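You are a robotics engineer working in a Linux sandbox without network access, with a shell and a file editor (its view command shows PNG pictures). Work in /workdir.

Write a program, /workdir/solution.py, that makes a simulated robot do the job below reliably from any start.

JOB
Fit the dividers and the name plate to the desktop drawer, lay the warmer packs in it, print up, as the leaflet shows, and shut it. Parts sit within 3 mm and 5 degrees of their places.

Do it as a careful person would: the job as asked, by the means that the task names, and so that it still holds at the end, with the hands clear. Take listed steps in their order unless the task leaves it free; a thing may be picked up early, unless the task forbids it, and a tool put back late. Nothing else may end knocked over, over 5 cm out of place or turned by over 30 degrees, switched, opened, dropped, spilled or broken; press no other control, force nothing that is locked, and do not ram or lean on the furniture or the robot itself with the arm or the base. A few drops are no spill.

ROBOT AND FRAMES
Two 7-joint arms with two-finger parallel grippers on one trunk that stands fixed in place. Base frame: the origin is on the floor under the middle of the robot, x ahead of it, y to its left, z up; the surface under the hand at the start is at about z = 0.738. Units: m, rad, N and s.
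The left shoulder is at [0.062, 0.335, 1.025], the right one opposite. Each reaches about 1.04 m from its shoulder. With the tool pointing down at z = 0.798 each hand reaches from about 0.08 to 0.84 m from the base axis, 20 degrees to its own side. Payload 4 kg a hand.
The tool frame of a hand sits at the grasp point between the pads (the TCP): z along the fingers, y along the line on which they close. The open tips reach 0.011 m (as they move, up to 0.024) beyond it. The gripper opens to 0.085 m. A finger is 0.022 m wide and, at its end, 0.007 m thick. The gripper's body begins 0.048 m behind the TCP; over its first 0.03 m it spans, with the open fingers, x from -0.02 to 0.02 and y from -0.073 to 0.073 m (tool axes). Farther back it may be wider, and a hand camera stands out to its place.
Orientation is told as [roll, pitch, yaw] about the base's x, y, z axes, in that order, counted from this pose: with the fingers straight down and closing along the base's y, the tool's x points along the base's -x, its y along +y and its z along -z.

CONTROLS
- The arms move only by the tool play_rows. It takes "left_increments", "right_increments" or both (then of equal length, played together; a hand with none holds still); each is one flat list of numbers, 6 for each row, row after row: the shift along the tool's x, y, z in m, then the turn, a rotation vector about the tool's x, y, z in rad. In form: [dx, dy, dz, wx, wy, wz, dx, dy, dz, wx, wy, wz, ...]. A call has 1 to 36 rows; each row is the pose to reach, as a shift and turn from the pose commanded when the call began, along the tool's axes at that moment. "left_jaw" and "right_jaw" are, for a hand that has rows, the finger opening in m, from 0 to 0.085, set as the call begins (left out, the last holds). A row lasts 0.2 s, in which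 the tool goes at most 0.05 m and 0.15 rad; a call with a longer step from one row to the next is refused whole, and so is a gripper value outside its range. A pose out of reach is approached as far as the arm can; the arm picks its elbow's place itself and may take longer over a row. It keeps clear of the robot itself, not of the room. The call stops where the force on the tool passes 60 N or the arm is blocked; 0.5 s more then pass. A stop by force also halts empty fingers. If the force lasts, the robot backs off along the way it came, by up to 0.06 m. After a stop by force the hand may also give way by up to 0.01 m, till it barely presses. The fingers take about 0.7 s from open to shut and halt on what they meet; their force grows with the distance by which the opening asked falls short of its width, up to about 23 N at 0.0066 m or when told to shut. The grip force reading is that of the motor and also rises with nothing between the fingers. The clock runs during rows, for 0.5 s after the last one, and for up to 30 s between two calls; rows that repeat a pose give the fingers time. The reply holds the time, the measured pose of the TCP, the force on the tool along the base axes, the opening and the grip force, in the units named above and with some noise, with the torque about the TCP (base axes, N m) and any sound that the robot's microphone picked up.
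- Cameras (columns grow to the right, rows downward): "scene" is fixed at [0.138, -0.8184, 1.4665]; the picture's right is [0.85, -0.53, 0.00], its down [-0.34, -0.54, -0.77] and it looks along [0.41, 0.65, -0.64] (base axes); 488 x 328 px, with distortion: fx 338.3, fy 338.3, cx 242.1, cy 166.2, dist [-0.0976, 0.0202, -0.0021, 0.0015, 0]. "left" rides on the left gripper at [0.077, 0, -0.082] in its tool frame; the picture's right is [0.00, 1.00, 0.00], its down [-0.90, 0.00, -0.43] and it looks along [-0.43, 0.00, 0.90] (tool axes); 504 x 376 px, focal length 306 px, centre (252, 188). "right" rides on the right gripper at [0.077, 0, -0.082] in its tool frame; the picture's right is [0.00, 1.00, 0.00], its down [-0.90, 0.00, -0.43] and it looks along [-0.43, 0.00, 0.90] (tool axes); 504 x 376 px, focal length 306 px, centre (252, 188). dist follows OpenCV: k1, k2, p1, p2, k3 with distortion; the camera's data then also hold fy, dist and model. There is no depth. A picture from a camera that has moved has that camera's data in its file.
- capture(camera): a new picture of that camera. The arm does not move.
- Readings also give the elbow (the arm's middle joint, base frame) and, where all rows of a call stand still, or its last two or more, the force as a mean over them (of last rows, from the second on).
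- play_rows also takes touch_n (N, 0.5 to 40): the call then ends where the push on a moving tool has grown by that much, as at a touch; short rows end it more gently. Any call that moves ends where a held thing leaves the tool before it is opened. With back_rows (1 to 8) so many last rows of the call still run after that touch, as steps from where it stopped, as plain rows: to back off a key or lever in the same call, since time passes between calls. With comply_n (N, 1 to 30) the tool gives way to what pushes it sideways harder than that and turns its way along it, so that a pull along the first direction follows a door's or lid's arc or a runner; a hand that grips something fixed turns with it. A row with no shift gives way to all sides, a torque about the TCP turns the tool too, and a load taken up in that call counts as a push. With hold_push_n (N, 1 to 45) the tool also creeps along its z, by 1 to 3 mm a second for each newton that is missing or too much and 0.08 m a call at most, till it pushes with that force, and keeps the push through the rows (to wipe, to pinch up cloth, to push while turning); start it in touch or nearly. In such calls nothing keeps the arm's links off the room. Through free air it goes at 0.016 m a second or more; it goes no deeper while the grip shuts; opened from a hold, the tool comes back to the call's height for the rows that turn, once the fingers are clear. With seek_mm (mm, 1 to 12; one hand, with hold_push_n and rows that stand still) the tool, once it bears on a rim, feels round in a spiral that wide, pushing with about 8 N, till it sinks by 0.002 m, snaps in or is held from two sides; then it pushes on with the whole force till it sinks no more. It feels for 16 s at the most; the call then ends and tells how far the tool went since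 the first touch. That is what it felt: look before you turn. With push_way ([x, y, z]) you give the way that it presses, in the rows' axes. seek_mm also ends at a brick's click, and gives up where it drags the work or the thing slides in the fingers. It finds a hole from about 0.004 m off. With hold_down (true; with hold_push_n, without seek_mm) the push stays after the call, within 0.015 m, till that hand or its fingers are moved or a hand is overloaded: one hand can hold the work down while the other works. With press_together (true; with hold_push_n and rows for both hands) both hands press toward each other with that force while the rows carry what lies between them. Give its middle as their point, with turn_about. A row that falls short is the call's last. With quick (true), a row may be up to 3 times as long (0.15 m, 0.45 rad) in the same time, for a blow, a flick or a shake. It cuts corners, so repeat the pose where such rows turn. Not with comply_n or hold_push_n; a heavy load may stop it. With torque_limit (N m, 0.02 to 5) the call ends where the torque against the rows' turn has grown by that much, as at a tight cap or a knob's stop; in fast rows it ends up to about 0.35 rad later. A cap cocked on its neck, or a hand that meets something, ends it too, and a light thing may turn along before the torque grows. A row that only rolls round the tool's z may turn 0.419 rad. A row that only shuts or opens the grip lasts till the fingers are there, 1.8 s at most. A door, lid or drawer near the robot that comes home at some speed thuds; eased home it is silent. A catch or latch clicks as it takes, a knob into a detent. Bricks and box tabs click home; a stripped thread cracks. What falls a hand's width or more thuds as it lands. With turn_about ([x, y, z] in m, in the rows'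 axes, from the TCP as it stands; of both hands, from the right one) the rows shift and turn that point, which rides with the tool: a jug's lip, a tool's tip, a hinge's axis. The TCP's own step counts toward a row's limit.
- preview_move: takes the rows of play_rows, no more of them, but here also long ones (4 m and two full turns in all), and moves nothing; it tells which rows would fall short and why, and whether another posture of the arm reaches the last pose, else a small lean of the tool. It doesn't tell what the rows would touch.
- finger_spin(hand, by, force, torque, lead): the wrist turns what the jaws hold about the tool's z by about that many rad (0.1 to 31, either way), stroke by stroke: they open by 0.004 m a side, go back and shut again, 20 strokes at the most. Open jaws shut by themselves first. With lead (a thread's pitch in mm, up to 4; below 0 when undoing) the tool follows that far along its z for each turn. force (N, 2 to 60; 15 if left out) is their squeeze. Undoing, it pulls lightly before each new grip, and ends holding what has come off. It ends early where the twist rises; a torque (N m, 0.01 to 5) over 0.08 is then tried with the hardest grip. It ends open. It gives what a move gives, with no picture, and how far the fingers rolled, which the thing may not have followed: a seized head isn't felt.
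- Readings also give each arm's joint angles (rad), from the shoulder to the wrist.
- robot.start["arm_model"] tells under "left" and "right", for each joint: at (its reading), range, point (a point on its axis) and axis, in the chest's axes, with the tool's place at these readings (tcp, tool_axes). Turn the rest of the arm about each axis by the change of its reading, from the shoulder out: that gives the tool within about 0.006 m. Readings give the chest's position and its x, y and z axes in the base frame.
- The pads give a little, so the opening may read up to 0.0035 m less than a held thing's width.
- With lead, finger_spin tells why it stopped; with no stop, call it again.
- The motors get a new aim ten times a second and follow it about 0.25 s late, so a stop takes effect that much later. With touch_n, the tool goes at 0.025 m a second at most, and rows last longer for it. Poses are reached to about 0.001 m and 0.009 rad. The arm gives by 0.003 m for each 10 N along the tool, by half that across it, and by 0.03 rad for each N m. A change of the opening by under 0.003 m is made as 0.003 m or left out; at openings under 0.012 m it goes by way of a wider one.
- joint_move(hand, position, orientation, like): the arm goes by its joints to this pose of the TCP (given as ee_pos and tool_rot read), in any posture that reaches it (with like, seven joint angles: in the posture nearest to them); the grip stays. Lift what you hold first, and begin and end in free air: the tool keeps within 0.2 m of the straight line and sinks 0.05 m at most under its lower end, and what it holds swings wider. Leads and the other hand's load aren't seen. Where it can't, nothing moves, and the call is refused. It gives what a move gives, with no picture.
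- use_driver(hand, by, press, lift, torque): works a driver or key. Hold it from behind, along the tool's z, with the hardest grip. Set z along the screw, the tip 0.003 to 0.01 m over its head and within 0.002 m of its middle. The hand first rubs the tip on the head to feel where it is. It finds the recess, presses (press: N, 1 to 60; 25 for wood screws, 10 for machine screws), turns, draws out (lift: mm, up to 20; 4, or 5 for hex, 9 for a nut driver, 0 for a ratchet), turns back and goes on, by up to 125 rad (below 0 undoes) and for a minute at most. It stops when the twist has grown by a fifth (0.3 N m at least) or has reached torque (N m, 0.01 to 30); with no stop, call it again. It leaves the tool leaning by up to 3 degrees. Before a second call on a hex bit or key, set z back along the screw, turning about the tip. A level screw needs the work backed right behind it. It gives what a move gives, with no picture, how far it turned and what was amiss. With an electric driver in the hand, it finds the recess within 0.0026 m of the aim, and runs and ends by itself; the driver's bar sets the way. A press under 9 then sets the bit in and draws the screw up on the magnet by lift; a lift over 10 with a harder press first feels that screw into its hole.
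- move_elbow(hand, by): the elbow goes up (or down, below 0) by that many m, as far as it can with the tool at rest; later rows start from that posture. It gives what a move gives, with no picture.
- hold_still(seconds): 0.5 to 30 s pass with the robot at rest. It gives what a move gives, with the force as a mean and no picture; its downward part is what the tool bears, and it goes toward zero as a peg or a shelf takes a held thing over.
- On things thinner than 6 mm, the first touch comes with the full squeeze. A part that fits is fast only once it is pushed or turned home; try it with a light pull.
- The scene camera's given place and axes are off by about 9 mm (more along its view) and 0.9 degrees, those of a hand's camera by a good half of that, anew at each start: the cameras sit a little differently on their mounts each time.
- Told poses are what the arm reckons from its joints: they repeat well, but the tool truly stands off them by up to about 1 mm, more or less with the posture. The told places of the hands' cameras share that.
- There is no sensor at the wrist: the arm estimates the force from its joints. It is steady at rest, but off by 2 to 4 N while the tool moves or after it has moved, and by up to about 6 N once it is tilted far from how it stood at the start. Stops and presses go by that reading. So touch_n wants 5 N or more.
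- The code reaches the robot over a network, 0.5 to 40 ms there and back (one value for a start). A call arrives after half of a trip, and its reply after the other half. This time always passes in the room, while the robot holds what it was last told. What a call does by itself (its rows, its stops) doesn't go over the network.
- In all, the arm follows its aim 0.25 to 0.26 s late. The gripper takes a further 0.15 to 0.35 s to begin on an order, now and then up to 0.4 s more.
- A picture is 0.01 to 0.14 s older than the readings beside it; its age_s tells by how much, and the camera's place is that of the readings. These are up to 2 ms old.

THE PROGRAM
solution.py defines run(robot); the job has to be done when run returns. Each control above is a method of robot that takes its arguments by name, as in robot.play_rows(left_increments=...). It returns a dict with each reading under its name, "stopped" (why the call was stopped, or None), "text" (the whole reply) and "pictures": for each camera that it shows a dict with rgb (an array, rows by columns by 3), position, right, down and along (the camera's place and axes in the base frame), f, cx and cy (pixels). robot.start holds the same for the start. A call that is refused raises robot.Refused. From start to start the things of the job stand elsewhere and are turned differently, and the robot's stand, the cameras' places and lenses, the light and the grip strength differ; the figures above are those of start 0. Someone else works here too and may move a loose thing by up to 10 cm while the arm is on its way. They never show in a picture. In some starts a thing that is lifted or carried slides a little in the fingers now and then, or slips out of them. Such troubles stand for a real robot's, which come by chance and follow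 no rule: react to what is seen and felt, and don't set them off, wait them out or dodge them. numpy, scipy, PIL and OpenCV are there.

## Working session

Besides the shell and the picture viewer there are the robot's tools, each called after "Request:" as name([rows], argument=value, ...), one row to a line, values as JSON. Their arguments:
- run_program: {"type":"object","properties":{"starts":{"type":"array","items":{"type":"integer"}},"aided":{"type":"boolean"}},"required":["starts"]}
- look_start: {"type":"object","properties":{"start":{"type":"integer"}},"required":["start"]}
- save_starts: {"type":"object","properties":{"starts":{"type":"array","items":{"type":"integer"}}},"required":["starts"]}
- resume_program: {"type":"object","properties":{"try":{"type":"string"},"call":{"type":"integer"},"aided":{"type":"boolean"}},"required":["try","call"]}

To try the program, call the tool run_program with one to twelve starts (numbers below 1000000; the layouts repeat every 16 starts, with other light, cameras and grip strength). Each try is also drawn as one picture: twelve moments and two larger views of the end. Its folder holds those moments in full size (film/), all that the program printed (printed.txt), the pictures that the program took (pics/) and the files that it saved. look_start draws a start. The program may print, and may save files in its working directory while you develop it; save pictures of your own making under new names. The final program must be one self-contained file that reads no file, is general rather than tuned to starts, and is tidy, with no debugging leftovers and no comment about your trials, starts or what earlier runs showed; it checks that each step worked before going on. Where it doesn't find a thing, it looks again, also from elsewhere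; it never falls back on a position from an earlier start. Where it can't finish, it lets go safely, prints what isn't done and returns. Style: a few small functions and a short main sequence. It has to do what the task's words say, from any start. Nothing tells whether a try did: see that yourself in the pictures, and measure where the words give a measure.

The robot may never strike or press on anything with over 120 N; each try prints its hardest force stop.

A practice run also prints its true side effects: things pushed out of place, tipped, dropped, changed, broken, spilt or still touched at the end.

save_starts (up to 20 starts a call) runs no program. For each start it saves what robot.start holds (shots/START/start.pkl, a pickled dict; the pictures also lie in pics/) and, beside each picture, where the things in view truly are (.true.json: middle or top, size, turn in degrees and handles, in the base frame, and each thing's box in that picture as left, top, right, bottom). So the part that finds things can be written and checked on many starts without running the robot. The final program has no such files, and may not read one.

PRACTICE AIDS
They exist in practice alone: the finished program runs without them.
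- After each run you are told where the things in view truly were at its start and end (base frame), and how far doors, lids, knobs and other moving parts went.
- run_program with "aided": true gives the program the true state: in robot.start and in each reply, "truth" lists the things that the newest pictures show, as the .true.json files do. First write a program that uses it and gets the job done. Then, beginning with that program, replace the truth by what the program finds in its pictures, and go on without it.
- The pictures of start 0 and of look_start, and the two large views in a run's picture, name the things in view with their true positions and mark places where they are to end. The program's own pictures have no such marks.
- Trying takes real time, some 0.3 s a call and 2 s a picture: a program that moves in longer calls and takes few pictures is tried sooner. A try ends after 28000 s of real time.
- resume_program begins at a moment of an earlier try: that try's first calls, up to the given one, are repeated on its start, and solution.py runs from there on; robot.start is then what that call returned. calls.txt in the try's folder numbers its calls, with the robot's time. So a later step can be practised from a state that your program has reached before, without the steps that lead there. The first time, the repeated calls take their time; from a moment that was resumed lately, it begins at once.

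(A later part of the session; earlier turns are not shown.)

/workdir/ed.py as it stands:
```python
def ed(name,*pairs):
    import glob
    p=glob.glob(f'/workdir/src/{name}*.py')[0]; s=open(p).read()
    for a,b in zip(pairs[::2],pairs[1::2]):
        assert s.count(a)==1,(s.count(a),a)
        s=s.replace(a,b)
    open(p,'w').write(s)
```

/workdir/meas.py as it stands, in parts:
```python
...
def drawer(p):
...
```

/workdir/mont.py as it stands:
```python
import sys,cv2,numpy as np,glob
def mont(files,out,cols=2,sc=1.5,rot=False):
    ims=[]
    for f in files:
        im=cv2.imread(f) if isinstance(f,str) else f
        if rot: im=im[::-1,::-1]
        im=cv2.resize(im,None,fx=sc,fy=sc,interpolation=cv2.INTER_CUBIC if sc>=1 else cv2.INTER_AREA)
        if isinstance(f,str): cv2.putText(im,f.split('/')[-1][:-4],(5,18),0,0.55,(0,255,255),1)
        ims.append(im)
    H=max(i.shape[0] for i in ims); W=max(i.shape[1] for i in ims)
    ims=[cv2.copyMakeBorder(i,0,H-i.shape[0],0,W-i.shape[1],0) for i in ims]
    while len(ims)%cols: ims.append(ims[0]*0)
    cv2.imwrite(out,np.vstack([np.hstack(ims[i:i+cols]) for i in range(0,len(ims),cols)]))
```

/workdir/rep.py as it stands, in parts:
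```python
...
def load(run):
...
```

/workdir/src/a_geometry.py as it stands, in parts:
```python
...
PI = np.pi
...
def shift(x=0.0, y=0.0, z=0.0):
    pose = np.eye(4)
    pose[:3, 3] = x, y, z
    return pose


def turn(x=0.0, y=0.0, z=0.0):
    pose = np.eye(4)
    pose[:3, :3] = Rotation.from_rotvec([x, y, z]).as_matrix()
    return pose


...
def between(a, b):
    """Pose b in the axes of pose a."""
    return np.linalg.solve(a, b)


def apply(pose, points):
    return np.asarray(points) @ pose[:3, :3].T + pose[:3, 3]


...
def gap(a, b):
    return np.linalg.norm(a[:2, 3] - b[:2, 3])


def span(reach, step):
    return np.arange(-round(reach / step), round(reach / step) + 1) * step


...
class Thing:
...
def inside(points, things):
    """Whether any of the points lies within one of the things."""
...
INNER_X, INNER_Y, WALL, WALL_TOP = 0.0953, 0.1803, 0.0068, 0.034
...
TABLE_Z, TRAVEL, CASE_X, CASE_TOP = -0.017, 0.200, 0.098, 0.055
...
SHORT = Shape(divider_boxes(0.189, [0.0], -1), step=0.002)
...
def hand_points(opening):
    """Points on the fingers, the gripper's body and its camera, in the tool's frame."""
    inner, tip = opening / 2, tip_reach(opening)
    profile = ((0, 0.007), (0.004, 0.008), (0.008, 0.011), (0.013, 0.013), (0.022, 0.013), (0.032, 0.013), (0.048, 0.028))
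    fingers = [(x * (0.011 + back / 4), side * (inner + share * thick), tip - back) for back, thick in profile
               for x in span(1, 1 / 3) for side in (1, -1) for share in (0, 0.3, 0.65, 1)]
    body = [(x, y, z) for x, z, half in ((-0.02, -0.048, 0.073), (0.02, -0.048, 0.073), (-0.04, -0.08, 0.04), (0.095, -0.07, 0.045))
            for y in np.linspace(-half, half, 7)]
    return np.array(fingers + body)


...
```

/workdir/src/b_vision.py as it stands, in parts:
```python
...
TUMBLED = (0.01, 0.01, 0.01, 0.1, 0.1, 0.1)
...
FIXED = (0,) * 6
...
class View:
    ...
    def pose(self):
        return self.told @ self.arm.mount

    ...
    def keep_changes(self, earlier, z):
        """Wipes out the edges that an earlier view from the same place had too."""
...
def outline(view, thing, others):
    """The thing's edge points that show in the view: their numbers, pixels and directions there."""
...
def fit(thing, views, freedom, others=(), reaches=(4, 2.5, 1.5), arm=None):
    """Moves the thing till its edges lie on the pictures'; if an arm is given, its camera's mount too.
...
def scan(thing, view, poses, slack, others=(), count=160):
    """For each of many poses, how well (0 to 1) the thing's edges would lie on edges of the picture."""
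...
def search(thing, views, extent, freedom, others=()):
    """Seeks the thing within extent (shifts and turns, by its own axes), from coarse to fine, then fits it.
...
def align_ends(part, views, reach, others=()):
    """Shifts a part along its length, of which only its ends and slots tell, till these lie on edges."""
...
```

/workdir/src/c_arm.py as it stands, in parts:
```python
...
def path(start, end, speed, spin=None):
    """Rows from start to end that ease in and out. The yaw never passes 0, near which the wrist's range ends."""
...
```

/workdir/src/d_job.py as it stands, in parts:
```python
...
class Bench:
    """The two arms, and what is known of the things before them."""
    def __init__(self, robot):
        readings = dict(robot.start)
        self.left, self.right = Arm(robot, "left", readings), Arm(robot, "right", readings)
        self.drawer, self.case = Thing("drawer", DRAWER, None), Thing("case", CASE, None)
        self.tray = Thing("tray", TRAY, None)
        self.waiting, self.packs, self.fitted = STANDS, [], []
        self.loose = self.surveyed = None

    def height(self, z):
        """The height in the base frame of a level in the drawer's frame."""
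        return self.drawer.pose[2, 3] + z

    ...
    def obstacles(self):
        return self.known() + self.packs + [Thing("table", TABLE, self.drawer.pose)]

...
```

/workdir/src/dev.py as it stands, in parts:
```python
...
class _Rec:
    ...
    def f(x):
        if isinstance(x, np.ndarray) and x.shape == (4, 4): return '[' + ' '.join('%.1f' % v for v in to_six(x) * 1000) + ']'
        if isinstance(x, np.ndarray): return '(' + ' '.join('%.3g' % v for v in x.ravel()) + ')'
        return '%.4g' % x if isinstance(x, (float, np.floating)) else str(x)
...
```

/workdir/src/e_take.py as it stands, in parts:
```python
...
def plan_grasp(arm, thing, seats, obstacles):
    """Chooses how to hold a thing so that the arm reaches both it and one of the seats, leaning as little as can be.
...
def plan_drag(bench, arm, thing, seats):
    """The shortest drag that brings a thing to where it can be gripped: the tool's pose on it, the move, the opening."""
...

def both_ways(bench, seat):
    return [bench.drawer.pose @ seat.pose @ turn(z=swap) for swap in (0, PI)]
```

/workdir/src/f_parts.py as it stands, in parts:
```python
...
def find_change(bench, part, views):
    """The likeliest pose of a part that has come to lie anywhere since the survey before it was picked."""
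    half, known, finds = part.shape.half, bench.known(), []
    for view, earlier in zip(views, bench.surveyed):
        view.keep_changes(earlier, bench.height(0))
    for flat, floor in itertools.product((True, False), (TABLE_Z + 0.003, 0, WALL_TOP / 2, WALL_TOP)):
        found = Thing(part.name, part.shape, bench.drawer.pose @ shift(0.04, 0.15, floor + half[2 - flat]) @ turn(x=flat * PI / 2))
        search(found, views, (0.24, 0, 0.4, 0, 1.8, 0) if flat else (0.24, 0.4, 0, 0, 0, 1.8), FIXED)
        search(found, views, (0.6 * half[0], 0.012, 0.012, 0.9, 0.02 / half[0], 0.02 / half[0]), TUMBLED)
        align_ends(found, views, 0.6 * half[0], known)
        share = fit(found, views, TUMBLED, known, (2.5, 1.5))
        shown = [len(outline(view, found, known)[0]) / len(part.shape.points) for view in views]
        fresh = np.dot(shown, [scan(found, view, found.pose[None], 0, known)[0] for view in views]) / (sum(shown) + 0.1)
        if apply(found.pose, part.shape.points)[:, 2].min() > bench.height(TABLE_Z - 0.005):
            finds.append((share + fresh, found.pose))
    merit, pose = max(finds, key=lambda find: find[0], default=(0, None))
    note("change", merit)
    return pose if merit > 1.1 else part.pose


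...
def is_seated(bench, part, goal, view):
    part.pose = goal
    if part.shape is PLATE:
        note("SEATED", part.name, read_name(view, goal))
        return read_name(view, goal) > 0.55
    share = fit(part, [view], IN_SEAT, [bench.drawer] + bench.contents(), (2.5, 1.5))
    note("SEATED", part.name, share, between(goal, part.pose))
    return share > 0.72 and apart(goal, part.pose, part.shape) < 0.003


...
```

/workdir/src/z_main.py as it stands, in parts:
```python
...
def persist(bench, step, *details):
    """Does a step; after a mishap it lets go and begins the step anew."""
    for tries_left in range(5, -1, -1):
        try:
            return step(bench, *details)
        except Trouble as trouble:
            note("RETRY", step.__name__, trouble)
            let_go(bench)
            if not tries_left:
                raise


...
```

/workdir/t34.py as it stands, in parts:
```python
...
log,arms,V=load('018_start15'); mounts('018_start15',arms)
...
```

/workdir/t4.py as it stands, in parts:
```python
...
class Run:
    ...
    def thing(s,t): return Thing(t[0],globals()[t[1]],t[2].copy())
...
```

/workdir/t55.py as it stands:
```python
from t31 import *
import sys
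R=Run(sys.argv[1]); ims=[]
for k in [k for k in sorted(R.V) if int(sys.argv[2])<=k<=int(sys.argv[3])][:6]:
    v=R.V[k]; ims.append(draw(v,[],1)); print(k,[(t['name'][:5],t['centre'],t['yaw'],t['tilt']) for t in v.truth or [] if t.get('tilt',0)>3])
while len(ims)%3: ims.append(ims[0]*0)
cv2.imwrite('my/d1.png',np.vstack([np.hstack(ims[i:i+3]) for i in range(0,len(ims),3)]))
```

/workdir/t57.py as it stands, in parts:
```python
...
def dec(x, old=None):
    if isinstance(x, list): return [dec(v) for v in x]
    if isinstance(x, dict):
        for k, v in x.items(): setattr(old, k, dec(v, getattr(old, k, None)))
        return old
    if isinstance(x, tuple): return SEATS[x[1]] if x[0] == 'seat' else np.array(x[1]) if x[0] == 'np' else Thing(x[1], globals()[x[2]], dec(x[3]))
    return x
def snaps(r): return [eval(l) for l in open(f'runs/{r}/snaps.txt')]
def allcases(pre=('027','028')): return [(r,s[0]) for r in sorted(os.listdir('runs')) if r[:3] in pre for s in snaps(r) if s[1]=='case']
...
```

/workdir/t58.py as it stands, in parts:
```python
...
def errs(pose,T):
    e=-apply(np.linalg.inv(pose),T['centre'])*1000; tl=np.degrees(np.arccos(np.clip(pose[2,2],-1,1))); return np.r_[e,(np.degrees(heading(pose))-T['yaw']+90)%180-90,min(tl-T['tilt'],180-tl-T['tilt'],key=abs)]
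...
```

View /workdir/my/d1.png

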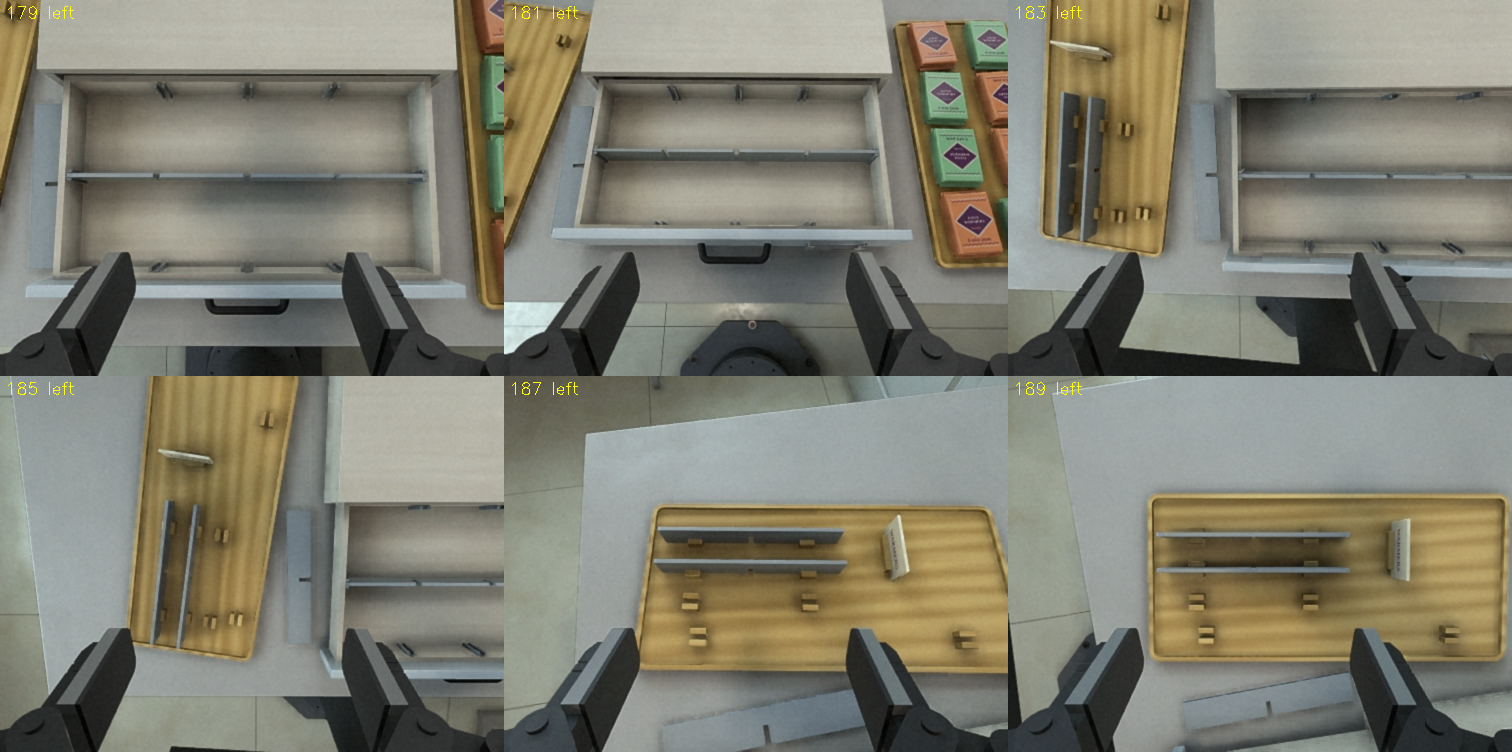

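```bash
cd /workdir && grep -l "find_change" t*.py; cat t58.py; cut -c1-150 runs/033_start5/notes.txt | grep -v "calibrated\|measure drawer\| opening\| side \|slide" | tail -62
```

```text
from t57 import *
def errs(pose,T):
    e=-apply(np.linalg.inv(pose),T['centre'])*1000; tl=np.degrees(np.arccos(np.clip(pose[2,2],-1,1))); return np.r_[e,(np.degrees(heading(pose))-T['yaw']+90)%180-90,min(tl-T['tilt'],180-tl-T['tilt'],key=abs)]
def one(ic):
    i,c=ic; bench,part,E,views,C,T=case(c); known=bench.known(); finds=[]; t0=time.time()
    for v,e in zip(views,E): v.keep_changes(e,bench.height(0))
    half=part.shape.half
    for roll,floor in itertools.product((PI/2,0),(TABLE_Z+0.003,0,0.017,0.033)):
        found = Thing(part.name, part.shape, bench.drawer.pose@shift(0.04,0.15,floor+half[1 if roll else 2])@turn(x=roll))
        search(found, views, (0.24,0,0.4,0,1.8,0) if roll else (0.24,0.4,0,0,0,1.8), np.zeros(6)); e0=errs(found.pose,T)
        search(found, views, (0.6*half[0],0.012,0.012,0.9,0.02/half[0],0.02/half[0]), TUMBLED)
        align_ends(found, views, 0.6*half[0], known)
        share = fit(found, views, TUMBLED, known, (2.5, 1.5))
        n=[len(outline(v,found,known)[0])/len(part.shape.points) for v in views]
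        finds.append(dict(share=share,pose=found.pose,n=n,e0=e0,like=[scan(found,v,found.pose[None],0,known,600)[0] for v in views],err=errs(found.pose,T),low=apply(found.pose, part.shape.points)[:, 2].min()-bench.height(TABLE_Z)))
    m=lambda f:f['share']+np.dot(f['like'],f['n'])/(sum(f['n'])+1e-9)-(f['low']<-.004)
    F=sorted(finds,key=m)[::-1]; nx=[m(f) for f in F if np.linalg.norm(f['err'][:3])>10]+[0]
    print(i,part.name[:5],T['tilt'],'%.0fs'%(time.time()-t0),'%.2f %.2f'%(m(F[0]),F[0]['share']),F[0]['err'].round(1),'bad %.2f'%nx[0],*[''.join('#' if np.linalg.norm(f[k][:3])<4 else '+' if np.linalg.norm(f[k][:3])<15 else '.' for f in finds) for k in('e0','err')],flush=True)
    return c,finds
if __name__=='__main__': pickle.dump(Pool(2).map(one,list(enumerate(allcases())),1),open('my/finds.pkl','wb'))
132 DROP travel 0.7692
133 RETRY fit_part dev drop
145 change 1.363
151 way up (1.96 1.77)
151 FALLEN short divider 0.9255 [-12.0 238.9 -14.6 1567.4 120.4 120.8]
154 part 0.9461
154 located short divider [0.4 0.1 0.4 -0.0 -1.4 -0.0] (0 -0 0) 0.046
156 part 0.9333
156 located short divider [0.1 0.0 0.2 0.0 -1.1 -0.1] (-0 -0 -0) 0.046
158 touch [0.3 0.6 -4.0 -7.0 -0.1 3.5] (2.1 0 0.8)
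158 drag short divider [-11.4 238.4 -14.6 1567.5 118.6 118.7] [-9.0 222.6 -14.6 1567.5 118.6 118.7]
162 drag touch [-0.5 -0.0 -0.6 -0.0 -3.0 -3.1] [-0.5 -0.0 -0.6 -0.0 -3.0 -3.1] (0.8 1.2 1.6)
163 dragged [-0.4 -1.2 -0.5 -0.0 -2.0 -5.1] (-1.7 3.5 5.5)
164 RETRY fit_part the fingers meet something beside the short divider
176 change 1.324
182 way up (1.76 1.57)
182 FALLEN short divider 0.9103 [-9.6 223.0 -14.5 1567.2 119.7 119.7]
185 part 0.908
185 located short divider [0.0 0.0 0.8 -0.0 -2.4 0.0] (-0 -0 -0) 0.046
187 part 0.9207
187 located short divider [0.6 0.2 -0.4 0.1 0.6 -0.1] (-0 -0 -0) 0.046
189 touch [0.4 0.3 -3.4 -9.8 2.0 5.7] (0.4 1.4 1.5)
189 drag short divider [-9.0 222.7 -14.3 1567.3 118.3 118.3] [5.9 224.9 -14.3 1567.3 118.3 118.3]
193 drag touch [0.0 -0.4 -0.7 0.0 -2.0 2.1] [0.0 -0.4 -0.7 0.0 -2.0 2.1] (1.1 0.2 1.3)
194 dragged [1.0 0.6 -0.6 -1.0 0.0 -4.9] (-1.5 -1.2 6.7)
195 RETRY fit_part the fingers meet something beside the short divider
206 change 1.343
212 way up (1.87 1.71)
212 FALLEN short divider 0.927 [3.8 224.2 -14.6 1567.1 125.7 125.9]
215 part 0.9394
215 located short divider [0.0 0.0 0.4 -0.0 -0.4 0.0] (-0 -0 -0) 0.046
217 part 0.902
217 located short divider [0.2 0.1 0.0 -0.0 -0.3 0.0] (-0 -0 -0) 0.046
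219 touch [0.0 0.5 -2.6 -2.9 6.8 -6.0] (0.7 0.4 0.6)
219 drag short divider [4.1 223.8 -14.4 1567.1 125.1 125.4] [-10.7 221.5 -14.4 1567.1 125.1 125.4]
223 drag touch [-0.2 -0.4 -0.5 -3.0 -2.0 1.4] [-0.2 -0.4 -0.5 -3.0 -2.0 1.4] (0 0.3 2.7)
224 dragged [0.3 -2.0 -0.3 5.0 -0.0 -0.6] (4.2 1.4 6.2)
225 RETRY fit_part the fingers meet something beside the short divider
236 change 1.33
242 way up (1.75 1.56)
242 FALLEN short divider 0.9266 [-9.7 222.4 -14.9 1566.5 126.2 126.0]
245 part 0.9068
245 located short divider [0.3 0.0 0.6 -0.0 -1.3 0.0] (-0 0 0) 0.046
247 part 0.925
247 located short divider [0.1 0.1 -0.2 0.1 -1.0 -0.0] (-0 -0 -0) 0.046
249 touch [0.3 -0.1 -3.4 -1.4 -1.9 -0.1] (-0.2 -0.3 -0.5)
249 drag short divider [-9.2 222.1 -14.8 1566.6 124.3 124.2] [5.6 224.4 -14.8 1566.6 124.3 124.2]
253 drag touch [0.5 -0.7 -0.5 0.0 -2.0 5.3] [0.5 -0.7 -0.5 0.0 -2.0 5.3] (0 1 1.5)
254 dragged [0.5 1.5 -0.3 -0.0 -0.0 -3.7] (-3.2 -1.9 6.6)
255 RETRY fit_part the fingers meet something beside the short divider
266 change 1.381
272 way up (1.87 1.69)
272 FALLEN short divider 0.9139 [1.6 225.4 -14.7 1566.2 132.7 132.6]
275 part 0.8521
275 located short divider [0.3 0.0 0.8 -0.0 -1.7 0.0] (0.02 -0.1 0) 0.046
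277 part 0.915
277 located short divider [0.1 0.1 -0.2 0.0 -0.2 -0.0] (-0 -0 -0) 0.046
279 touch [0.3 0.1 -1.4 -4.5 2.1 -3.5] (-0.5 2.1 1.2)
279 drag short divider [2.1 224.9 -14.6 1566.3 131.2 131.1] [-12.7 222.4 -14.6 1566.3 131.2 131.1]
283 drag touch [-0.5 -0.4 -0.6 -2.0 -3.0 1.9] [-0.5 -0.4 -0.6 -2.0 -3.0 1.9] (-0.1 1.2 2.9)
284 dragged [0.5 -2.7 -0.3 5.0 2.0 -0.1] (3.9 2.2 6.6)
285 RETRY fit_part the fingers meet something beside the short divider
```

```bash
cd /workdir && python - <<'E'
import pickle,numpy as np
L=pickle.load(open('runs/033_start5/log.pkl','rb'))
for k in (156,157,187,188,218,278):
    n,kw,r,st=L[k]; print(k,n,{a:(len(b)//6,np.round(b[-6:],4)) if isinstance(b,list) else b for a,b in kw.items()},r['stopped'],r['time'],r['left_ee_pos'],r['left_ft_force'],r['left_torque'],r['left_opening'],r['left_joint angles'],r['left_elbow']); print('   ',r['text'][:300].replace('\n',' | '))
E
python t55.py 033_start5 145 157
```

```text
156 play_rows {'left_increments': (4, array([ 0.0003,  0.0001,  0.0059, -0.0006, -0.    , -0.0003]))} None 311.4 [0.4454, 0.1873, 0.7697] [-0.1, 0.6, 1.8] [-0.11, -0.02, -0.04] 0.0463 [0.946, 0.843, 0.906, 1.997, -0.951, 0.805, 0.323] [0.252, 0.077, 1.3011]
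    time: 311.4 | left_ee_pos: [0.4454, 0.1873, 0.7697] | left_tool_rot: [-0.002, 0.0, -2.934] | left_ft_force: [-0.1, 0.6, 1.8] | left_torque: [-0.11, -0.02, -0.04] | left_opening: 0.0463 | left_grasp_force: 0.1 | left_joint angles: [0.946, 0.843, 0.906, 1.997, -0.951, 0.805, 0.323] | left_elbow: [0.252, 0.077, 1.3011
157 play_rows {'left_increments': (11, array([ 0.    , -0.0001,  0.0129, -0.0006,  0.    , -0.0011])), 'touch_n': 7} stopped in row 6 (left hand): the force on the tool changed by as much as was asked; the commanded pose now lies on the row's line, as far along as the tool got 313.2 [0.4459, 0.187, 0.7679] [2.1, 0.0, 0.8] [-0.02, 0.31, -0.07] 0.0463 [0.935, 0.841, 0.895, 2.002, -0.963, 0.794, 0.337] [0.254, 0.0799, 1.3018]
    time: 313.2 | left_ee_pos: [0.4459, 0.187, 0.7679] | left_tool_rot: [0.007, 0.0, -2.934] | left_ft_force: [2.1, 0.0, 0.8] | left_torque: [-0.02, 0.31, -0.07] | left_opening: 0.0463 | left_grasp_force: 0.1 | left_joint angles: [0.935, 0.841, 0.895, 2.002, -0.963, 0.794, 0.337] | left_elbow: [0.254, 0.0799, 1.3018] | r
187 play_rows {'left_increments': (4, array([ 0.0008, -0.0004,  0.0058, -0.0012,  0.0002,  0.0005]))} None 384.6 [0.5544, 0.1944, 0.7697] [-0.8, -1.1, 1.5] [0.04, -0.2, -0.02] 0.0463 [0.784, 0.986, 0.915, 1.628, -0.897, 1.002, 0.222] [0.3159, 0.086, 1.2531]
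    time: 384.6 | left_ee_pos: [0.5544, 0.1944, 0.7697] | left_tool_rot: [-0.004, -0.001, -2.927] | left_ft_force: [-0.8, -1.1, 1.5] | left_torque: [0.04, -0.2, -0.02] | left_opening: 0.0463 | left_grasp_force: 0.1 | left_joint angles: [0.784, 0.986, 0.915, 1.628, -0.897, 1.002, 0.222] | left_elbow: [0.3159, 0.086, 1.2
188 play_rows {'left_increments': (11, array([ 0.0001, -0.    ,  0.0129, -0.0013,  0.0003,  0.001 ])), 'touch_n': 7} stopped in row 7 (left hand): the force on the tool changed by as much as was asked; the commanded pose now lies on the row's line, as far along as the tool got 386.6 [0.555, 0.1944, 0.7673] [0.4, 1.4, 1.5] [-0.3, -0.03, -0.1] 0.0463 [0.771, 0.981, 0.899, 1.637, -0.908, 0.986, 0.244] [0.3178, 0.0901, 1.2549]
    time: 386.6 | left_ee_pos: [0.555, 0.1944, 0.7673] | left_tool_rot: [0.01, 0.002, -2.936] | left_ft_force: [0.4, 1.4, 1.5] | left_torque: [-0.3, -0.03, -0.1] | left_opening: 0.0463 | left_grasp_force: 0.2 | left_joint angles: [0.771, 0.981, 0.899, 1.637, -0.908, 0.986, 0.244] | left_elbow: [0.3178, 0.0901, 1.2549] | 
218 play_rows {'left_increments': (11, array([-0.0003,  0.0001,  0.013 , -0.0006,  0.0013, -0.0009])), 'touch_n': 7} stopped in row 7 (left hand): the force on the tool changed by as much as was asked; the commanded pose now lies on the row's line, as far along as the tool got 454.4 [0.5681, 0.1968, 0.7666] [0.7, 0.4, 0.6] [-0.06, 0.08, -0.1] 0.0461 [0.759, 1.004, 0.911, 1.593, -0.909, 1.007, 0.215] [0.325, 0.09, 1.2469]
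    time: 454.4 | left_ee_pos: [0.5681, 0.1968, 0.7666] | left_tool_rot: [0.003, 0.007, -2.916] | left_ft_force: [0.7, 0.4, 0.6] | left_torque: [-0.06, 0.08, -0.1] | left_opening: 0.0461 | left_grasp_force: 0.0 | left_joint angles: [0.759, 1.004, 0.911, 1.593, -0.909, 1.007, 0.215] | left_elbow: [0.325, 0.09, 1.2469] | r
278 play_rows {'left_increments': (11, array([-0.    , -0.0001,  0.0131, -0.0008, -0.    ,  0.0011])), 'touch_n': 7} stopped in row 9 (left hand): the force on the tool changed by as much as was asked; the commanded pose now lies on the row's line, as far along as the tool got 598.3 [0.5671, 0.1987, 0.7654] [-0.5, 2.1, 1.2] [-0.38, -0.05, 0.07] 0.0463 [0.749, 1.002, 0.901, 1.595, -0.904, 1.005, 0.213] [0.327, 0.093, 1.248]
    time: 598.3 | left_ee_pos: [0.5671, 0.1987, 0.7654] | left_tool_rot: [0.005, 0.002, -2.911] | left_ft_force: [-0.5, 2.1, 1.2] | left_torque: [-0.38, -0.05, 0.07] | left_opening: 0.0463 | left_grasp_force: 0.0 | left_joint angles: [0.749, 1.002, 0.901, 1.595, -0.904, 1.005, 0.213] | left_elbow: [0.327, 0.093, 1.248]
146 [('short', [0.498, 0.199, 0.739], -168.0, 90)]
148 [('short', [0.498, 0.199, 0.739], -168.0, 90)]
150 [('short', [0.498, 0.199, 0.739], -168.0, 90)]
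153 [('short', [0.498, 0.199, 0.739], -168.0, 90)]
155 [('short', [0.498, 0.199, 0.739], -168.0, 90)]
```

View /workdir/my/d1.png

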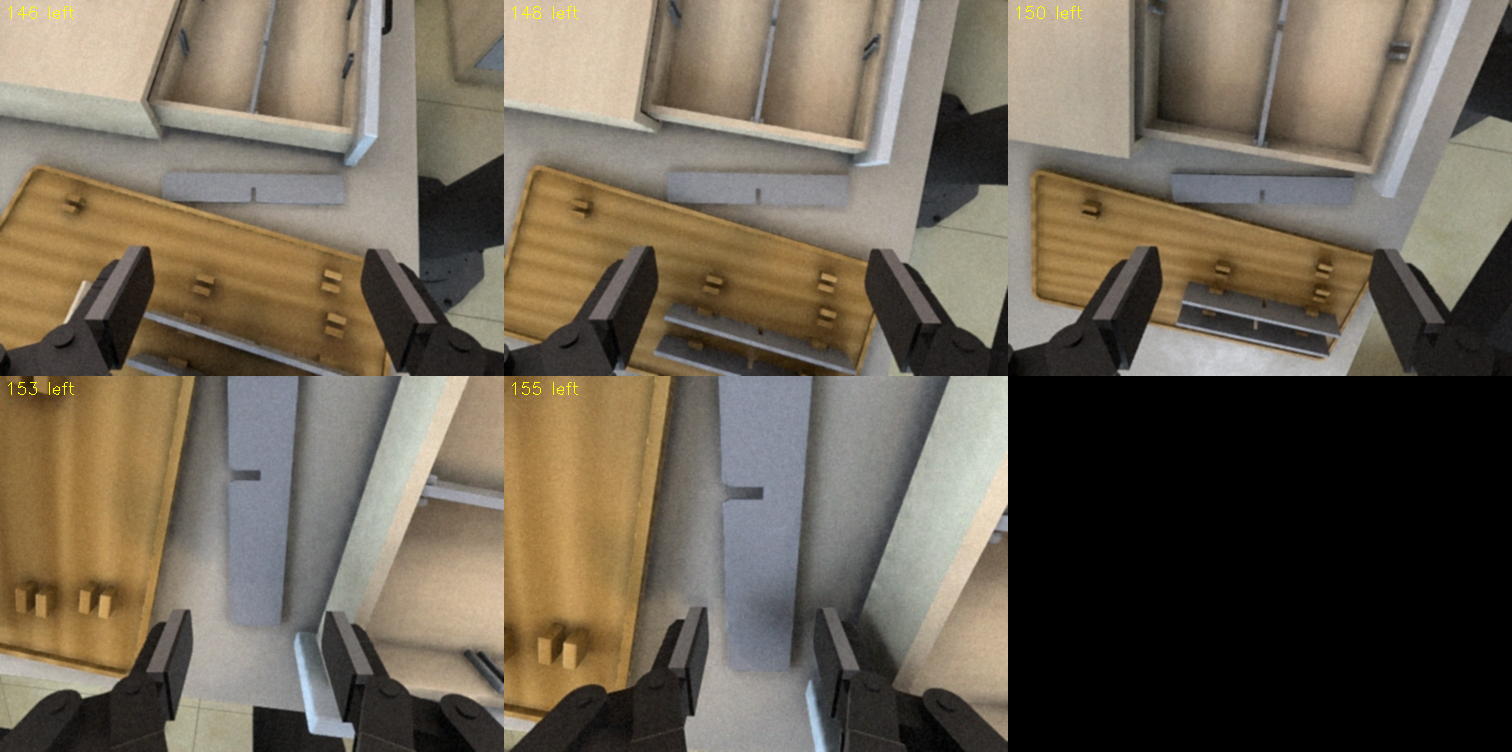

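```bash
cd /workdir && cat t57.py | head -60; python - <<'E'
from t57 import *
C=allcases(); print(len(C)); print(C[:3],C[-3:])
E
```

```text
from t31 import *
import rep,functools
NOTES=[]
rep.note=lambda *a:NOTES.append(a)
SEATS=DIVIDER_SEATS + PACK_SEATS + [PLATE_SEAT]
def dec(x, old=None):
    if isinstance(x, list): return [dec(v) for v in x]
    if isinstance(x, dict):
        for k, v in x.items(): setattr(old, k, dec(v, getattr(old, k, None)))
        return old
    if isinstance(x, tuple): return SEATS[x[1]] if x[0] == 'seat' else np.array(x[1]) if x[0] == 'np' else Thing(x[1], globals()[x[2]], dec(x[3]))
    return x
def snaps(r): return [eval(l) for l in open(f'runs/{r}/snaps.txt')]
def allcases(pre=('027','028')): return [(r,s[0]) for r in sorted(os.listdir('runs')) if r[:3] in pre for s in snaps(r) if s[1]=='case']
def case(c):
    log,arms,V=load(c[0]); b=Bench.__new__(Bench); b.left,b.right=arms['left'],arms['right']
    dec([s for s in snaps(c[0]) if s[0]==c[1]][0][3],b)
    S=[v for v in V if 'survey' in v.stack and v.call<=c[1]][-6:]; part=b.loose
    old=[t['centre'] for v in S[:3] for t in v.truth if t['name']==part.name]
    T=[t for v in S[3:] for t in v.truth if t['name']==part.name]; st=b.tray.pose@STANDS[-1-len(b.waiting)].pose
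    T=max(T,key=lambda t:np.linalg.norm(np.subtract(old,t['centre']),axis=1).min()+0.015*(np.linalg.norm(t['centre']-st[:3,3])<0.015))
    return b,part,S[:3],S[3:],[v for v in V if v.call>c[1]][:3],T
32
[('027_start0', 146), ('027_start0', 181), ('027_start0', 217)] [('028_start9', 137), ('028_start9', 172), ('028_start9', 205)]
```

```bash
cd /workdir && cat t31.py | head -40; cat rep.py | head -40; cat ed.py
```

```text
from t4 import *
import os
from multiprocessing import Pool
def err(t,vs,pose=None):
    pose=t.pose if pose is None else pose
    T=[x for v in vs for x in v.truth if x['name']==t.name]
    if not T: return np.full(3,np.nan)
    c=min((x['centre'] for x in T),key=lambda c:np.linalg.norm(c-pose[:3,3])); return -apply(np.linalg.inv(pose),c)*1000
def one(r):
    R=Run(r); out=[]
    for f in R.fits:
        t,vs,o=R.get(f)
        if f['by']=='locate_in_stand' and f['args'][0][0]>0:
            s=search(t,vs,(0,0.006,0,0,0,0.03),(0,)+IN_STAND[1:],o); align_ends(t,vs,0.012,o); k='stand'
        elif f['by']=='insert' and len(vs)==2:
            s=search(t,vs,(0,0,0.01,0,0.15,0),(0,)+IN_HAND[1:],o); align_ends(t,vs,0.01,o); s=fit(t,vs,IN_HAND,o,(1.5,)); k='hand'
        else: continue
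        out.append((k,t.name,r,f['at'],err(t,vs,f['before'][2]),err(t,vs,f['after']),err(t,vs),s))
    return out
if __name__=='__main__':
  A=sum(Pool(2).map(one,[r for r in sorted(os.listdir('runs')) if r[:3] in('019','020')]),[])
  for key in sorted({a[:2] for a in A}):
    B=[a for a in A if a[:2]==key]; print(key,len(B),*['\n  %s mean %s sd %s max %s'%(n,np.nanmean([b[i] for b in B],0),np.nanstd([b[i] for b in B],0),np.nanmax([abs(b[i]) for b in B],0)) for n,i in (('prior',4),('old',5),('new',6))])
    for b in B:
        if abs(b[6]).max()>2.2: print('    ',*b[2:])
import pickle,glob,time,numpy as np,cv2,types
from mont import mont
np.set_printoptions(suppress=True,linewidth=200,precision=2)
for _f in sorted(glob.glob('/workdir/src/[a-z]_*.py')): exec(compile(open(_f).read(),_f,'exec'))
def load(run):
    log=pickle.load(open(glob.glob(f'/workdir/runs/{run}/log.pkl')[-1],'rb'))
    rob=types.SimpleNamespace(start=log[0][2]); rd=dict(rob.start)
    arms={s:Arm(rob,s,rd) for s in ('left','right')}; views=[]
    for i,(n,kw,r,st) in enumerate(log):
        if n=='capture' and kw['camera']!='scene':
            rob.capture=lambda camera:r
            v=arms[kw['camera']].look(); v.truth=r.get('truth'); v.call=i; v.stack=st; v.tool={s:a.pose for s,a in arms.items()}; views.append(v)
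        elif n not in('capture','note'): rd.update(r)
    return log,arms,views
def draw(v,things,sc=2,others=()):
    im=cv2.resize(np.clip(v.rgb[:,:,::-1]*1.15,0,255).astype(np.uint8),None,fx=sc,fy=sc,interpolation=cv2.INTER_CUBIC)
    for t in things:
        o=[x for x in list(things)+list(others) if x is not t]
        for u in outline(v,t,o)[1]: im[int((u[1]+.5)*sc),int((u[0]+.5)*sc)]=(255,128,0)
        p,f,n,w=match_edges(v,t,o,1.5); uv=v.project(apply(t.pose,p))
        for u,e,ww in zip(uv,np.linalg.norm(uv-f,axis=1),w): cv2.circle(im,(int((u[0]+.5)*sc),int((u[1]+.5)*sc)),1 if sc>1.5 else 0,(0,255,0) if e<1 and ww>0 else (0,0,255),-1)
    cv2.putText(im,f'{v.call} {v.arm.side}',(5,18),0,0.55,(0,255,255),1)
    return im
def six(p): return to_six(p)*1000
def ed(name,*pairs):
    import glob
    p=glob.glob(f'/workdir/src/{name}*.py')[0]; s=open(p).read()
    for a,b in zip(pairs[::2],pairs[1::2]):
        assert s.count(a)==1,(s.count(a),a)
        s=s.replace(a,b)
    open(p,'w').write(s)
```

```bash
cd /workdir && cat > t61.py <<'E'
# find_change candidates on all recorded cases
from t57 import *
from t58 import errs
def dec2(x,old,VV):
    if isinstance(x, list): return [dec2(v,None,VV) for v in x]
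    if isinstance(x, dict):
        for k, v in x.items(): setattr(old, k, dec2(v, getattr(old, k, None),VV))
        return old
    if isinstance(x,tuple) and x[0]=='view': return VV.get(x[2]) if x[1] is None else None
    if isinstance(x,tuple) and x[0]=='grasp': return None
    return dec(x)
def realcases(lo='029'):
    out=[]
    for r in sorted(os.listdir('runs')):
        if r[:3]>=lo and os.path.exists(f'runs/{r}/snaps.txt'):
            out+=[(r,s[0],'real') for s in snaps(r) if s[1]=='step' and s[3].get('loose') and s[3]['loose'][2]!='PACK' and s[3].get('surveyed') and s[3]['surveyed'][0][1] is None]
    return out
@functools.lru_cache(1)
def ld(r): return load(r)
def rcase(c):
    log,arms,V=ld(c[0]); b=Bench.__new__(Bench); b.left,b.right=arms['left'],arms['right']
    dec2([s for s in snaps(c[0]) if s[0]==c[1] and s[1]=='step'][0][3],b,{v.call:v for v in V})
    S=[v for v in V if 'survey' in v.stack and v.call>c[1]][:3]; part=b.loose
    for v in S: v.__dict__.pop('edges',None)
    K=[t.pose[:3,3] for t in b.known() if t.name==part.name]+[np.zeros(3)]
    T=[t for v in S for t in v.truth if t['name']==part.name]
    T=max(T,key=lambda t:np.linalg.norm(np.subtract(K,t['centre']),axis=1).min())
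    return b,part,b.surveyed,S,None,T
def one(ic):
    i,c=ic
    try: bench,part,E,views,C,T=(rcase if len(c)==3 else case)(c)
    except ValueError: return None
    known=bench.known(); finds=[]; half=part.shape.half
    for v,e in zip(views,E): v.keep_changes(e,bench.height(0))
    G=[Thing(part.name,part.shape,part.pose)]
    for flat, floor in itertools.product((True, False), (TABLE_Z + 0.003, 0, WALL_TOP / 2, WALL_TOP)):
        found = Thing(part.name, part.shape, bench.drawer.pose @ shift(0.04, 0.15, floor + half[2 - flat]) @ turn(x=flat * PI / 2))
        search(found, views, (0.24, 0, 0.4, 0, 1.8, 0) if flat else (0.24, 0.4, 0, 0, 0, 1.8), FIXED); G.append(found)
    for found in G:
        search(found, views, (0.6*half[0],0.012,0.012,0.9,0.02/half[0],0.02/half[0]), TUMBLED)
        align_ends(found, views, 0.6*half[0], known)
        share = fit(found, views, TUMBLED, known, (2.5, 1.5))
        n=[len(outline(v,found,known)[0])/len(part.shape.points) for v in views]
        fresh=np.dot(n,[scan(found,v,found.pose[None],0,known)[0] for v in views])/(sum(n)+.1)
        finds.append(dict(share=share,fresh=fresh,pose=found.pose,err=errs(found.pose,T),low=apply(found.pose, part.shape.points)[:, 2].min()-bench.height(TABLE_Z),
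           near=min([gap(found.pose,k.pose) for k in known if k.shape is part.shape]+[9]),last=gap(found.pose,part.pose)))
    return c,part.name,T['tilt'],finds
if __name__=='__main__':
    C=allcases()+realcases(); print(len(C),flush=True)
    pickle.dump([x for x in Pool(2).map(one,list(enumerate(C)),2) if x],open('my/finds2.pkl','wb'))
E
time OMP_NUM_THREADS=1 python t61.py
```

```text
65
Still running in the background as job /tmp/bash_jobs.1000/edef47c81623 (pid 7818).
```

```bash
cd /workdir && cat > t62.py <<'E'
import pickle,numpy as np
A=pickle.load(open('my/finds2.pkl','rb')); print(len(A))
good=lambda f:np.linalg.norm(f['err'][1:3])<8 and abs(f['err'][0])<13
def ev(name,m,v=0):
    mg=[]
    for c,n,t,F in A:
        F=[f for f in F if f['low']>-.005]
        g=max([m(f) for f in F if good(f)]+[0]); b=max([m(f) for f in F if np.linalg.norm(f['err'][:3])>25]+[0]); mg.append(g-b)
        if v and (g-b<0.15 or not good(max(F,key=m))): print('  ',c,n[:5],t,'%.2f %.2f'%(g,b),[(round(f['share'],2),round(f['fresh'],2),round(f['near'],3),f['err'][:3].round().tolist()) for f in sorted(F,key=m)[:-3:-1]])
    print(name,np.sort(mg)[:8].round(2))
ev('old',lambda f:f['share']+f['fresh'])
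ev('near',lambda f:(f['share']+f['fresh'])*(f['near']>0.012),1)
ev('2x',lambda f:(f['share']+2*f['fresh'])*(f['near']>0.012))
ev('prod',lambda f:(f['share']*f['fresh'])*2*(f['near']>0.012))
print(sum(good(F[0]) for c,n,t,F in A),sum(good(F[0]) and not any(map(good,F[1:])) for c,n,t,F in A))
E
python t62.py
```

```text
65
old [-1.26 -1.04 -0.97 -0.68 -0.65 -0.54 -0.52 -0.5 ]
   ('027_start0', 217) name  8 0.00 0.97 [(0.9, np.float64(0.65), 9, [5.0, 1.0, 13.0]), (0.92, np.float64(0.62), 9, [10.0, 1.0, 13.0])]
   ('027_start4', 87) short 0 0.00 0.68 [(0.68, np.float64(0.0), np.float64(0.038), [-18.0, -0.0, 35.0]), (0.0, np.float64(0.0), np.float64(0.56), [-396.0, -348.0, -63.0])]
   ('027_start4', 123) short 77 1.37 1.27 [(0.82, np.float64(0.54), np.float64(0.12), [-1.0, -2.0, 0.0]), (0.78, np.float64(0.51), np.float64(0.12), [-1.0, 2.0, -1.0])]
   ('028_start1', 143) short 90 0.00 0.90 [(0.64, np.float64(0.46), np.float64(0.015), [-0.0, 13.0, -4.0]), (0.53, np.float64(0.42), np.float64(0.025), [-1.0, 16.0, -18.0])]
   ('028_start14', 131) short 0 0.00 0.65 [(0.62, np.float64(0.03), np.float64(0.055), [46.0, -17.0, 53.0]), (0.0, np.float64(0.0), np.float64(0.246), [-174.0, 192.0, 45.0])]
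   ('028_start9', 68) long  0 0.00 1.04 [(0.87, np.float64(0.17), 9, [-358.0, 195.0, 36.0]), (0.9, np.float64(0.14), 9, [-257.0, 194.0, 12.0])]
   ('028_start9', 137) short 90 0.00 1.26 [(0.91, np.float64(0.54), np.float64(0.16), [1.0, 9.0, 3.0]), (0.71, np.float64(0.54), np.float64(0.069), [-8.0, 87.0, 54.0])]
   ('029_start40', 100, 'real') short 90 1.12 1.05 [(0.76, np.float64(0.36), np.float64(0.135), [1.0, -6.0, -0.0]), (0.66, np.float64(0.43), np.float64(0.133), [5.0, 9.0, 2.0])]
   ('033_start2', 144, 'real') short 0 0.00 0.49 [(0.47, np.float64(0.03), np.float64(0.045), [29.0, 6.0, 44.0]), (0.0, np.float64(0.0), np.float64(0.204), [-263.0, 69.0, 44.0])]
   ('033_start3', 231, 'real') short 90 0.00 0.47 [(0.47, np.float64(0.0), np.float64(0.063), [33.0, 113.0, 106.0]), (0.22, np.float64(0.0), np.float64(0.126), [-263.0, 93.0, 22.0])]
   ('033_start3', 246, 'real') short 90 0.00 0.50 [(0.49, np.float64(0.01), np.float64(0.027), [-1.0, 118.0, 105.0]), (0.29, np.float64(0.0), np.float64(0.148), [-185.0, -2.0, 63.0])]
   ('033_start3', 260, 'real') short 90 0.00 0.52 [(0.5, np.float64(0.01), np.float64(0.06), [39.0, 111.0, 113.0]), (0.32, np.float64(0.01), np.float64(0.158), [-175.0, 59.0, 4.0])]
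   ('033_start3', 274, 'real') short 90 0.00 0.00 [(0.0, np.float64(0.0), np.float64(0.344), [-361.0, -249.0, -152.0]), (0.0, np.float64(0.0), np.float64(0.347), [-357.0, -256.0, -156.0])]
   ('033_start3', 288, 'real') short 90 0.00 0.54 [(0.54, np.float64(0.0), np.float64(0.061), [52.0, 109.0, 109.0]), (0.0, np.float64(0.0), np.float64(0.342), [-358.0, -262.0, -131.0])]
   ('033_start5', 70, 'real') long  4 1.08 0.93 [(0.89, np.float64(0.19), 9, [-0.0, 0.0, -0.0]), (0.69, np.float64(0.24), 9, [-90.0, 4.0, -6.0])]
near [-1.26 -1.04 -0.97 -0.9  -0.68 -0.65 -0.54 -0.52]
2x [-1.8  -1.41 -1.22 -1.12 -0.68 -0.68 -0.54 -0.53]
prod [-0.77 -0.46 -0.3  -0.3  -0.04 -0.03 -0.01 -0.01]
14 1
```

```bash
cd /workdir && python - <<'E'
from ed import ed
ed('e_','''def both_ways(bench, seat):''','''def both_ways(bench, seat):''')
ed('f_','''    half, known, finds = part.shape.half, bench.known(), []
''','''    half, known, finds = part.shape.half, bench.known(), []
    guesses = [Thing(part.name, part.shape, part.pose)]
''','''        found = Thing(part.name, part.shape, bench.drawer.pose @ shift(0.04, 0.15, floor + half[2 - flat]) @ turn(x=flat * PI / 2))
        search(found, views, (0.24, 0, 0.4, 0, 1.8, 0) if flat else (0.24, 0.4, 0, 0, 0, 1.8), FIXED)
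''','''        middle = bench.drawer.pose @ shift(0.04, 0.15, floor + half[2 - flat])
        guesses.append(Thing(part.name, part.shape, middle @ turn(x=flat * PI / 2)))
        search(guesses[-1], views, (0.24, 0, 0.4, 0, 1.8, 0) if flat else (0.24, 0.4, 0, 0, 0, 1.8), FIXED)
    for found in guesses:
''','''        if apply(found.pose, part.shape.points)[:, 2].min() > bench.height(TABLE_Z - 0.005):
''','''        is_another = any(thing.shape is part.shape and gap(thing.pose, found.pose) < 0.008 for thing in known) and fresh < 0.35
        if not is_another and apply(found.pose, part.shape.points)[:, 2].min() > bench.height(TABLE_Z - 0.005):
''','share > 0.72 and apart','share > 0.62 and apart')
ed('a_','''    profile = ((0, 0.007), (0.004, 0.008), (0.008, 0.011), (0.013, 0.013), (0.022, 0.013), (0.032, 0.013), (0.048, 0.028))
''','''    profile = np.array([(0, 7), (4, 8), (8, 11), (13, 13), (22, 13), (30, 14), (37, 21), (43, 26), (54, 32)]) / 1000
''')
ed('z_','range(5, -1, -1)','range(7, -1, -1)')
E
python - <<'E'
import pickle
for c,n,t,F in pickle.load(open('/workdir/my/finds2.pkl','rb')):
    for f in F:
        if f['near']<0.012: print(c,round(f['near'],4),round(f['share'],2),round(f['fresh'],2),f['err'][:3].round())
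E
grep -h "SEATED.*divider" runs/0[23]*/notes.txt | awk '{print $5}' | sort -n | head -12 | xargs
cat > t63.py <<'E'
# can flat dividers in the gap be got at?
from t61 import *
def one(r):
    log,arms,V=load(r); b=Bench.__new__(Bench); b.left,b.right=arms['left'],arms['right']
    dec2([s for s in snaps(r) if s[2]==3][0][3],b,{}); b.waiting=b.waiting[1:]; rng=np.random.default_rng(1); out=''; t0=time.time()
    while len(out)<8:
        p=Thing('short divider',SHORT,b.drawer.pose@shift(rng.uniform(-.04,.06),rng.uniform(.2,.3),TABLE_Z+.002)@turn(z=rng.normal(0,.15))@turn(x=PI/2*rng.choice([1,-1])))
        if inside(apply(p.pose,SHORT.points),b.obstacles()): continue
        g=plan_grasp(b.left,p,[],b.obstacles())
        if g: out+='GgX'[int((0.0461-g.opening)/.005)]; continue
        try: plan_drag(b,b.left,p,[]); out+='d'
        except Trouble: out+='-'
    print(r,six(between(b.drawer.pose,b.tray.pose)).round(),out,round(time.time()-t0),flush=True)
if __name__=='__main__': Pool(2).map(one,[r for r in sorted(os.listdir('runs')) if r[:3] in('027','028','033')],1)
E
OMP_NUM_THREADS=1 timeout 550 python t63.py
```

```text
('027_start0', 146) 0.0028 0.37 0.23 [-16. -14.  59.]
('027_start0', 146) 0.0032 0.8 0.44 [-52. 247. -61.]
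('028_start1', 143) 0.011 0.95 0.64 [ 0. -0. -0.]
('028_start1', 143) 0.011 0.95 0.64 [ 0. -0. -0.]
('028_start1', 143) 0.0032 0.59 0.15 [ 14. 289. -72.]
('028_start1', 143) 0.011 0.95 0.64 [ 0. -0. -0.]
('028_start11', 140) 0.0017 0.75 0.36 [ -40.  333. -113.]
('028_start13', 126) 0.0007 0.5 0.33 [ -5. 159. -30.]
('028_start13', 126) 0.0105 0.49 0.15 [ -8.  52. 143.]
('033_start2', 324, 'real') 0.004 0.53 0.07 [  2. -50.  60.]
('033_start3', 154, 'real') 0.0066 0.69 0.07 [ -19. -140.  -88.]
('033_start3', 177, 'real') 0.0058 0.55 0.24 [ -10. -118.  -83.]
('033_start3', 177, 'real') 0.0009 0.69 0.18 [-15. 148.  -9.]
('033_start3', 177, 'real') 0.0105 0.65 0.29 [-15. 120.  73.]
0.6243 0.629 0.7689 0.7801 0.8086 0.8475 0.872 0.8772 0.8929 0.8955 0.9056 0.9081
033_start12 [ 46. 337. -16.   0.   0.  24.] ddddddd- 11
033_start3 [  80.  356.  -16.    0.    0. -151.] GXGddGgG 1
033_start5 [  39.  362.  -15.    0.    0. -119.] GXGddggG 2
033_start2 [ 74. 355. -16.   0.   0. 189.] dd-d-ddd 17multiprocessing.pool.RemoteTraceback: 
"""
Traceback (most recent call last):
  File "/workdir/t63.py", line 5, in one
    dec2([s for s in snaps(r) if s[2]==3][0][3],b,{}); b.waiting=b.waiting[1:]; rng=np.random.default_rng(1); out=''; t0=time.time()
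         ~~~~~~~~~~~~~~~~~~~~~~~~~~~~~~~~^^^
IndexError: list index out of range
"""

The above exception was the direct cause of the following exception:

Traceback (most recent call last):
  File "/workdir/t63.py", line 14, in <module>
    if __name__=='__main__': Pool(2).map(one,[r for r in sorted(os.listdir('runs')) if r[:3] in('027','028','033')],1)
                             ~~~~~~~~~~~^^^^^^^^^^^^^^^^^^^^^^^^^^^^^^^^^^^^^^^^^^^^^^^^^^^^^^^^^^^^^^^^^^^^^^^^^^^^^^
IndexError: list index out of range
```

```bash
cd /workdir && python - <<'E'
from ed import ed
ed('f_',' < 0.008 for thing in known) and fresh < 0.35',' < 0.008 for thing in known)')
ed('e_','for x in span(0.12, 0.015) for y in span(0.048, 0.008)','for x in span(0.18, 0.015) for y in span(0.048, 0.008)')
E
sed -i "s/except Trouble: out+='-'/except Trouble: out+='-'; print('  ',six(between(b.drawer.pose,level(p.pose))).round())/; s/in('027','028','033')/in('033','026','022') and any(s[2]==3 for s in snaps(r))/; s/len(out)<8/len(out)<12/" t63.py; OMP_NUM_THREADS=1 timeout 550 python t63.py
```

```text
022_start35 [  82.  356.  -17.    0.    0. -157.] GXGdddGgGdXd 2
   [-14. 212. -15.   0.   0.  43.]
   [-22. 204. -15.   0.   0.  -5.]
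022_start40 [ 76. 328. -17.   0.   0. -26.] dddddddd--dd 6
   [ -3. 212. -15.   0.   0. -53.]
   [-22. 204. -15.   0.   0.  -5.]
   [-28. 206. -15.   0.   0. -12.]
   [-37. 208. -15.   0.   0.  47.]
   [ -6. 208. -15.   0.   0.   9.]
022_start42 [ 56. 319. -17.   0.   0. -31.] dd--d-dd-dd- 7
033_start12 [ 46. 337. -16.   0.   0.  24.] dddddddddddd 17
033_start3 [  80.  356.  -16.    0.    0. -151.] GXGddGgGdddd 3
033_start5 [  39.  362.  -15.    0.    0. -119.] GXGddggGdddg 3
   [ 10. 221. -15.   0.   0. 140.]
033_start2 [ 74. 355. -16.   0.   0. 189.] dddddddd-ddd 25
```

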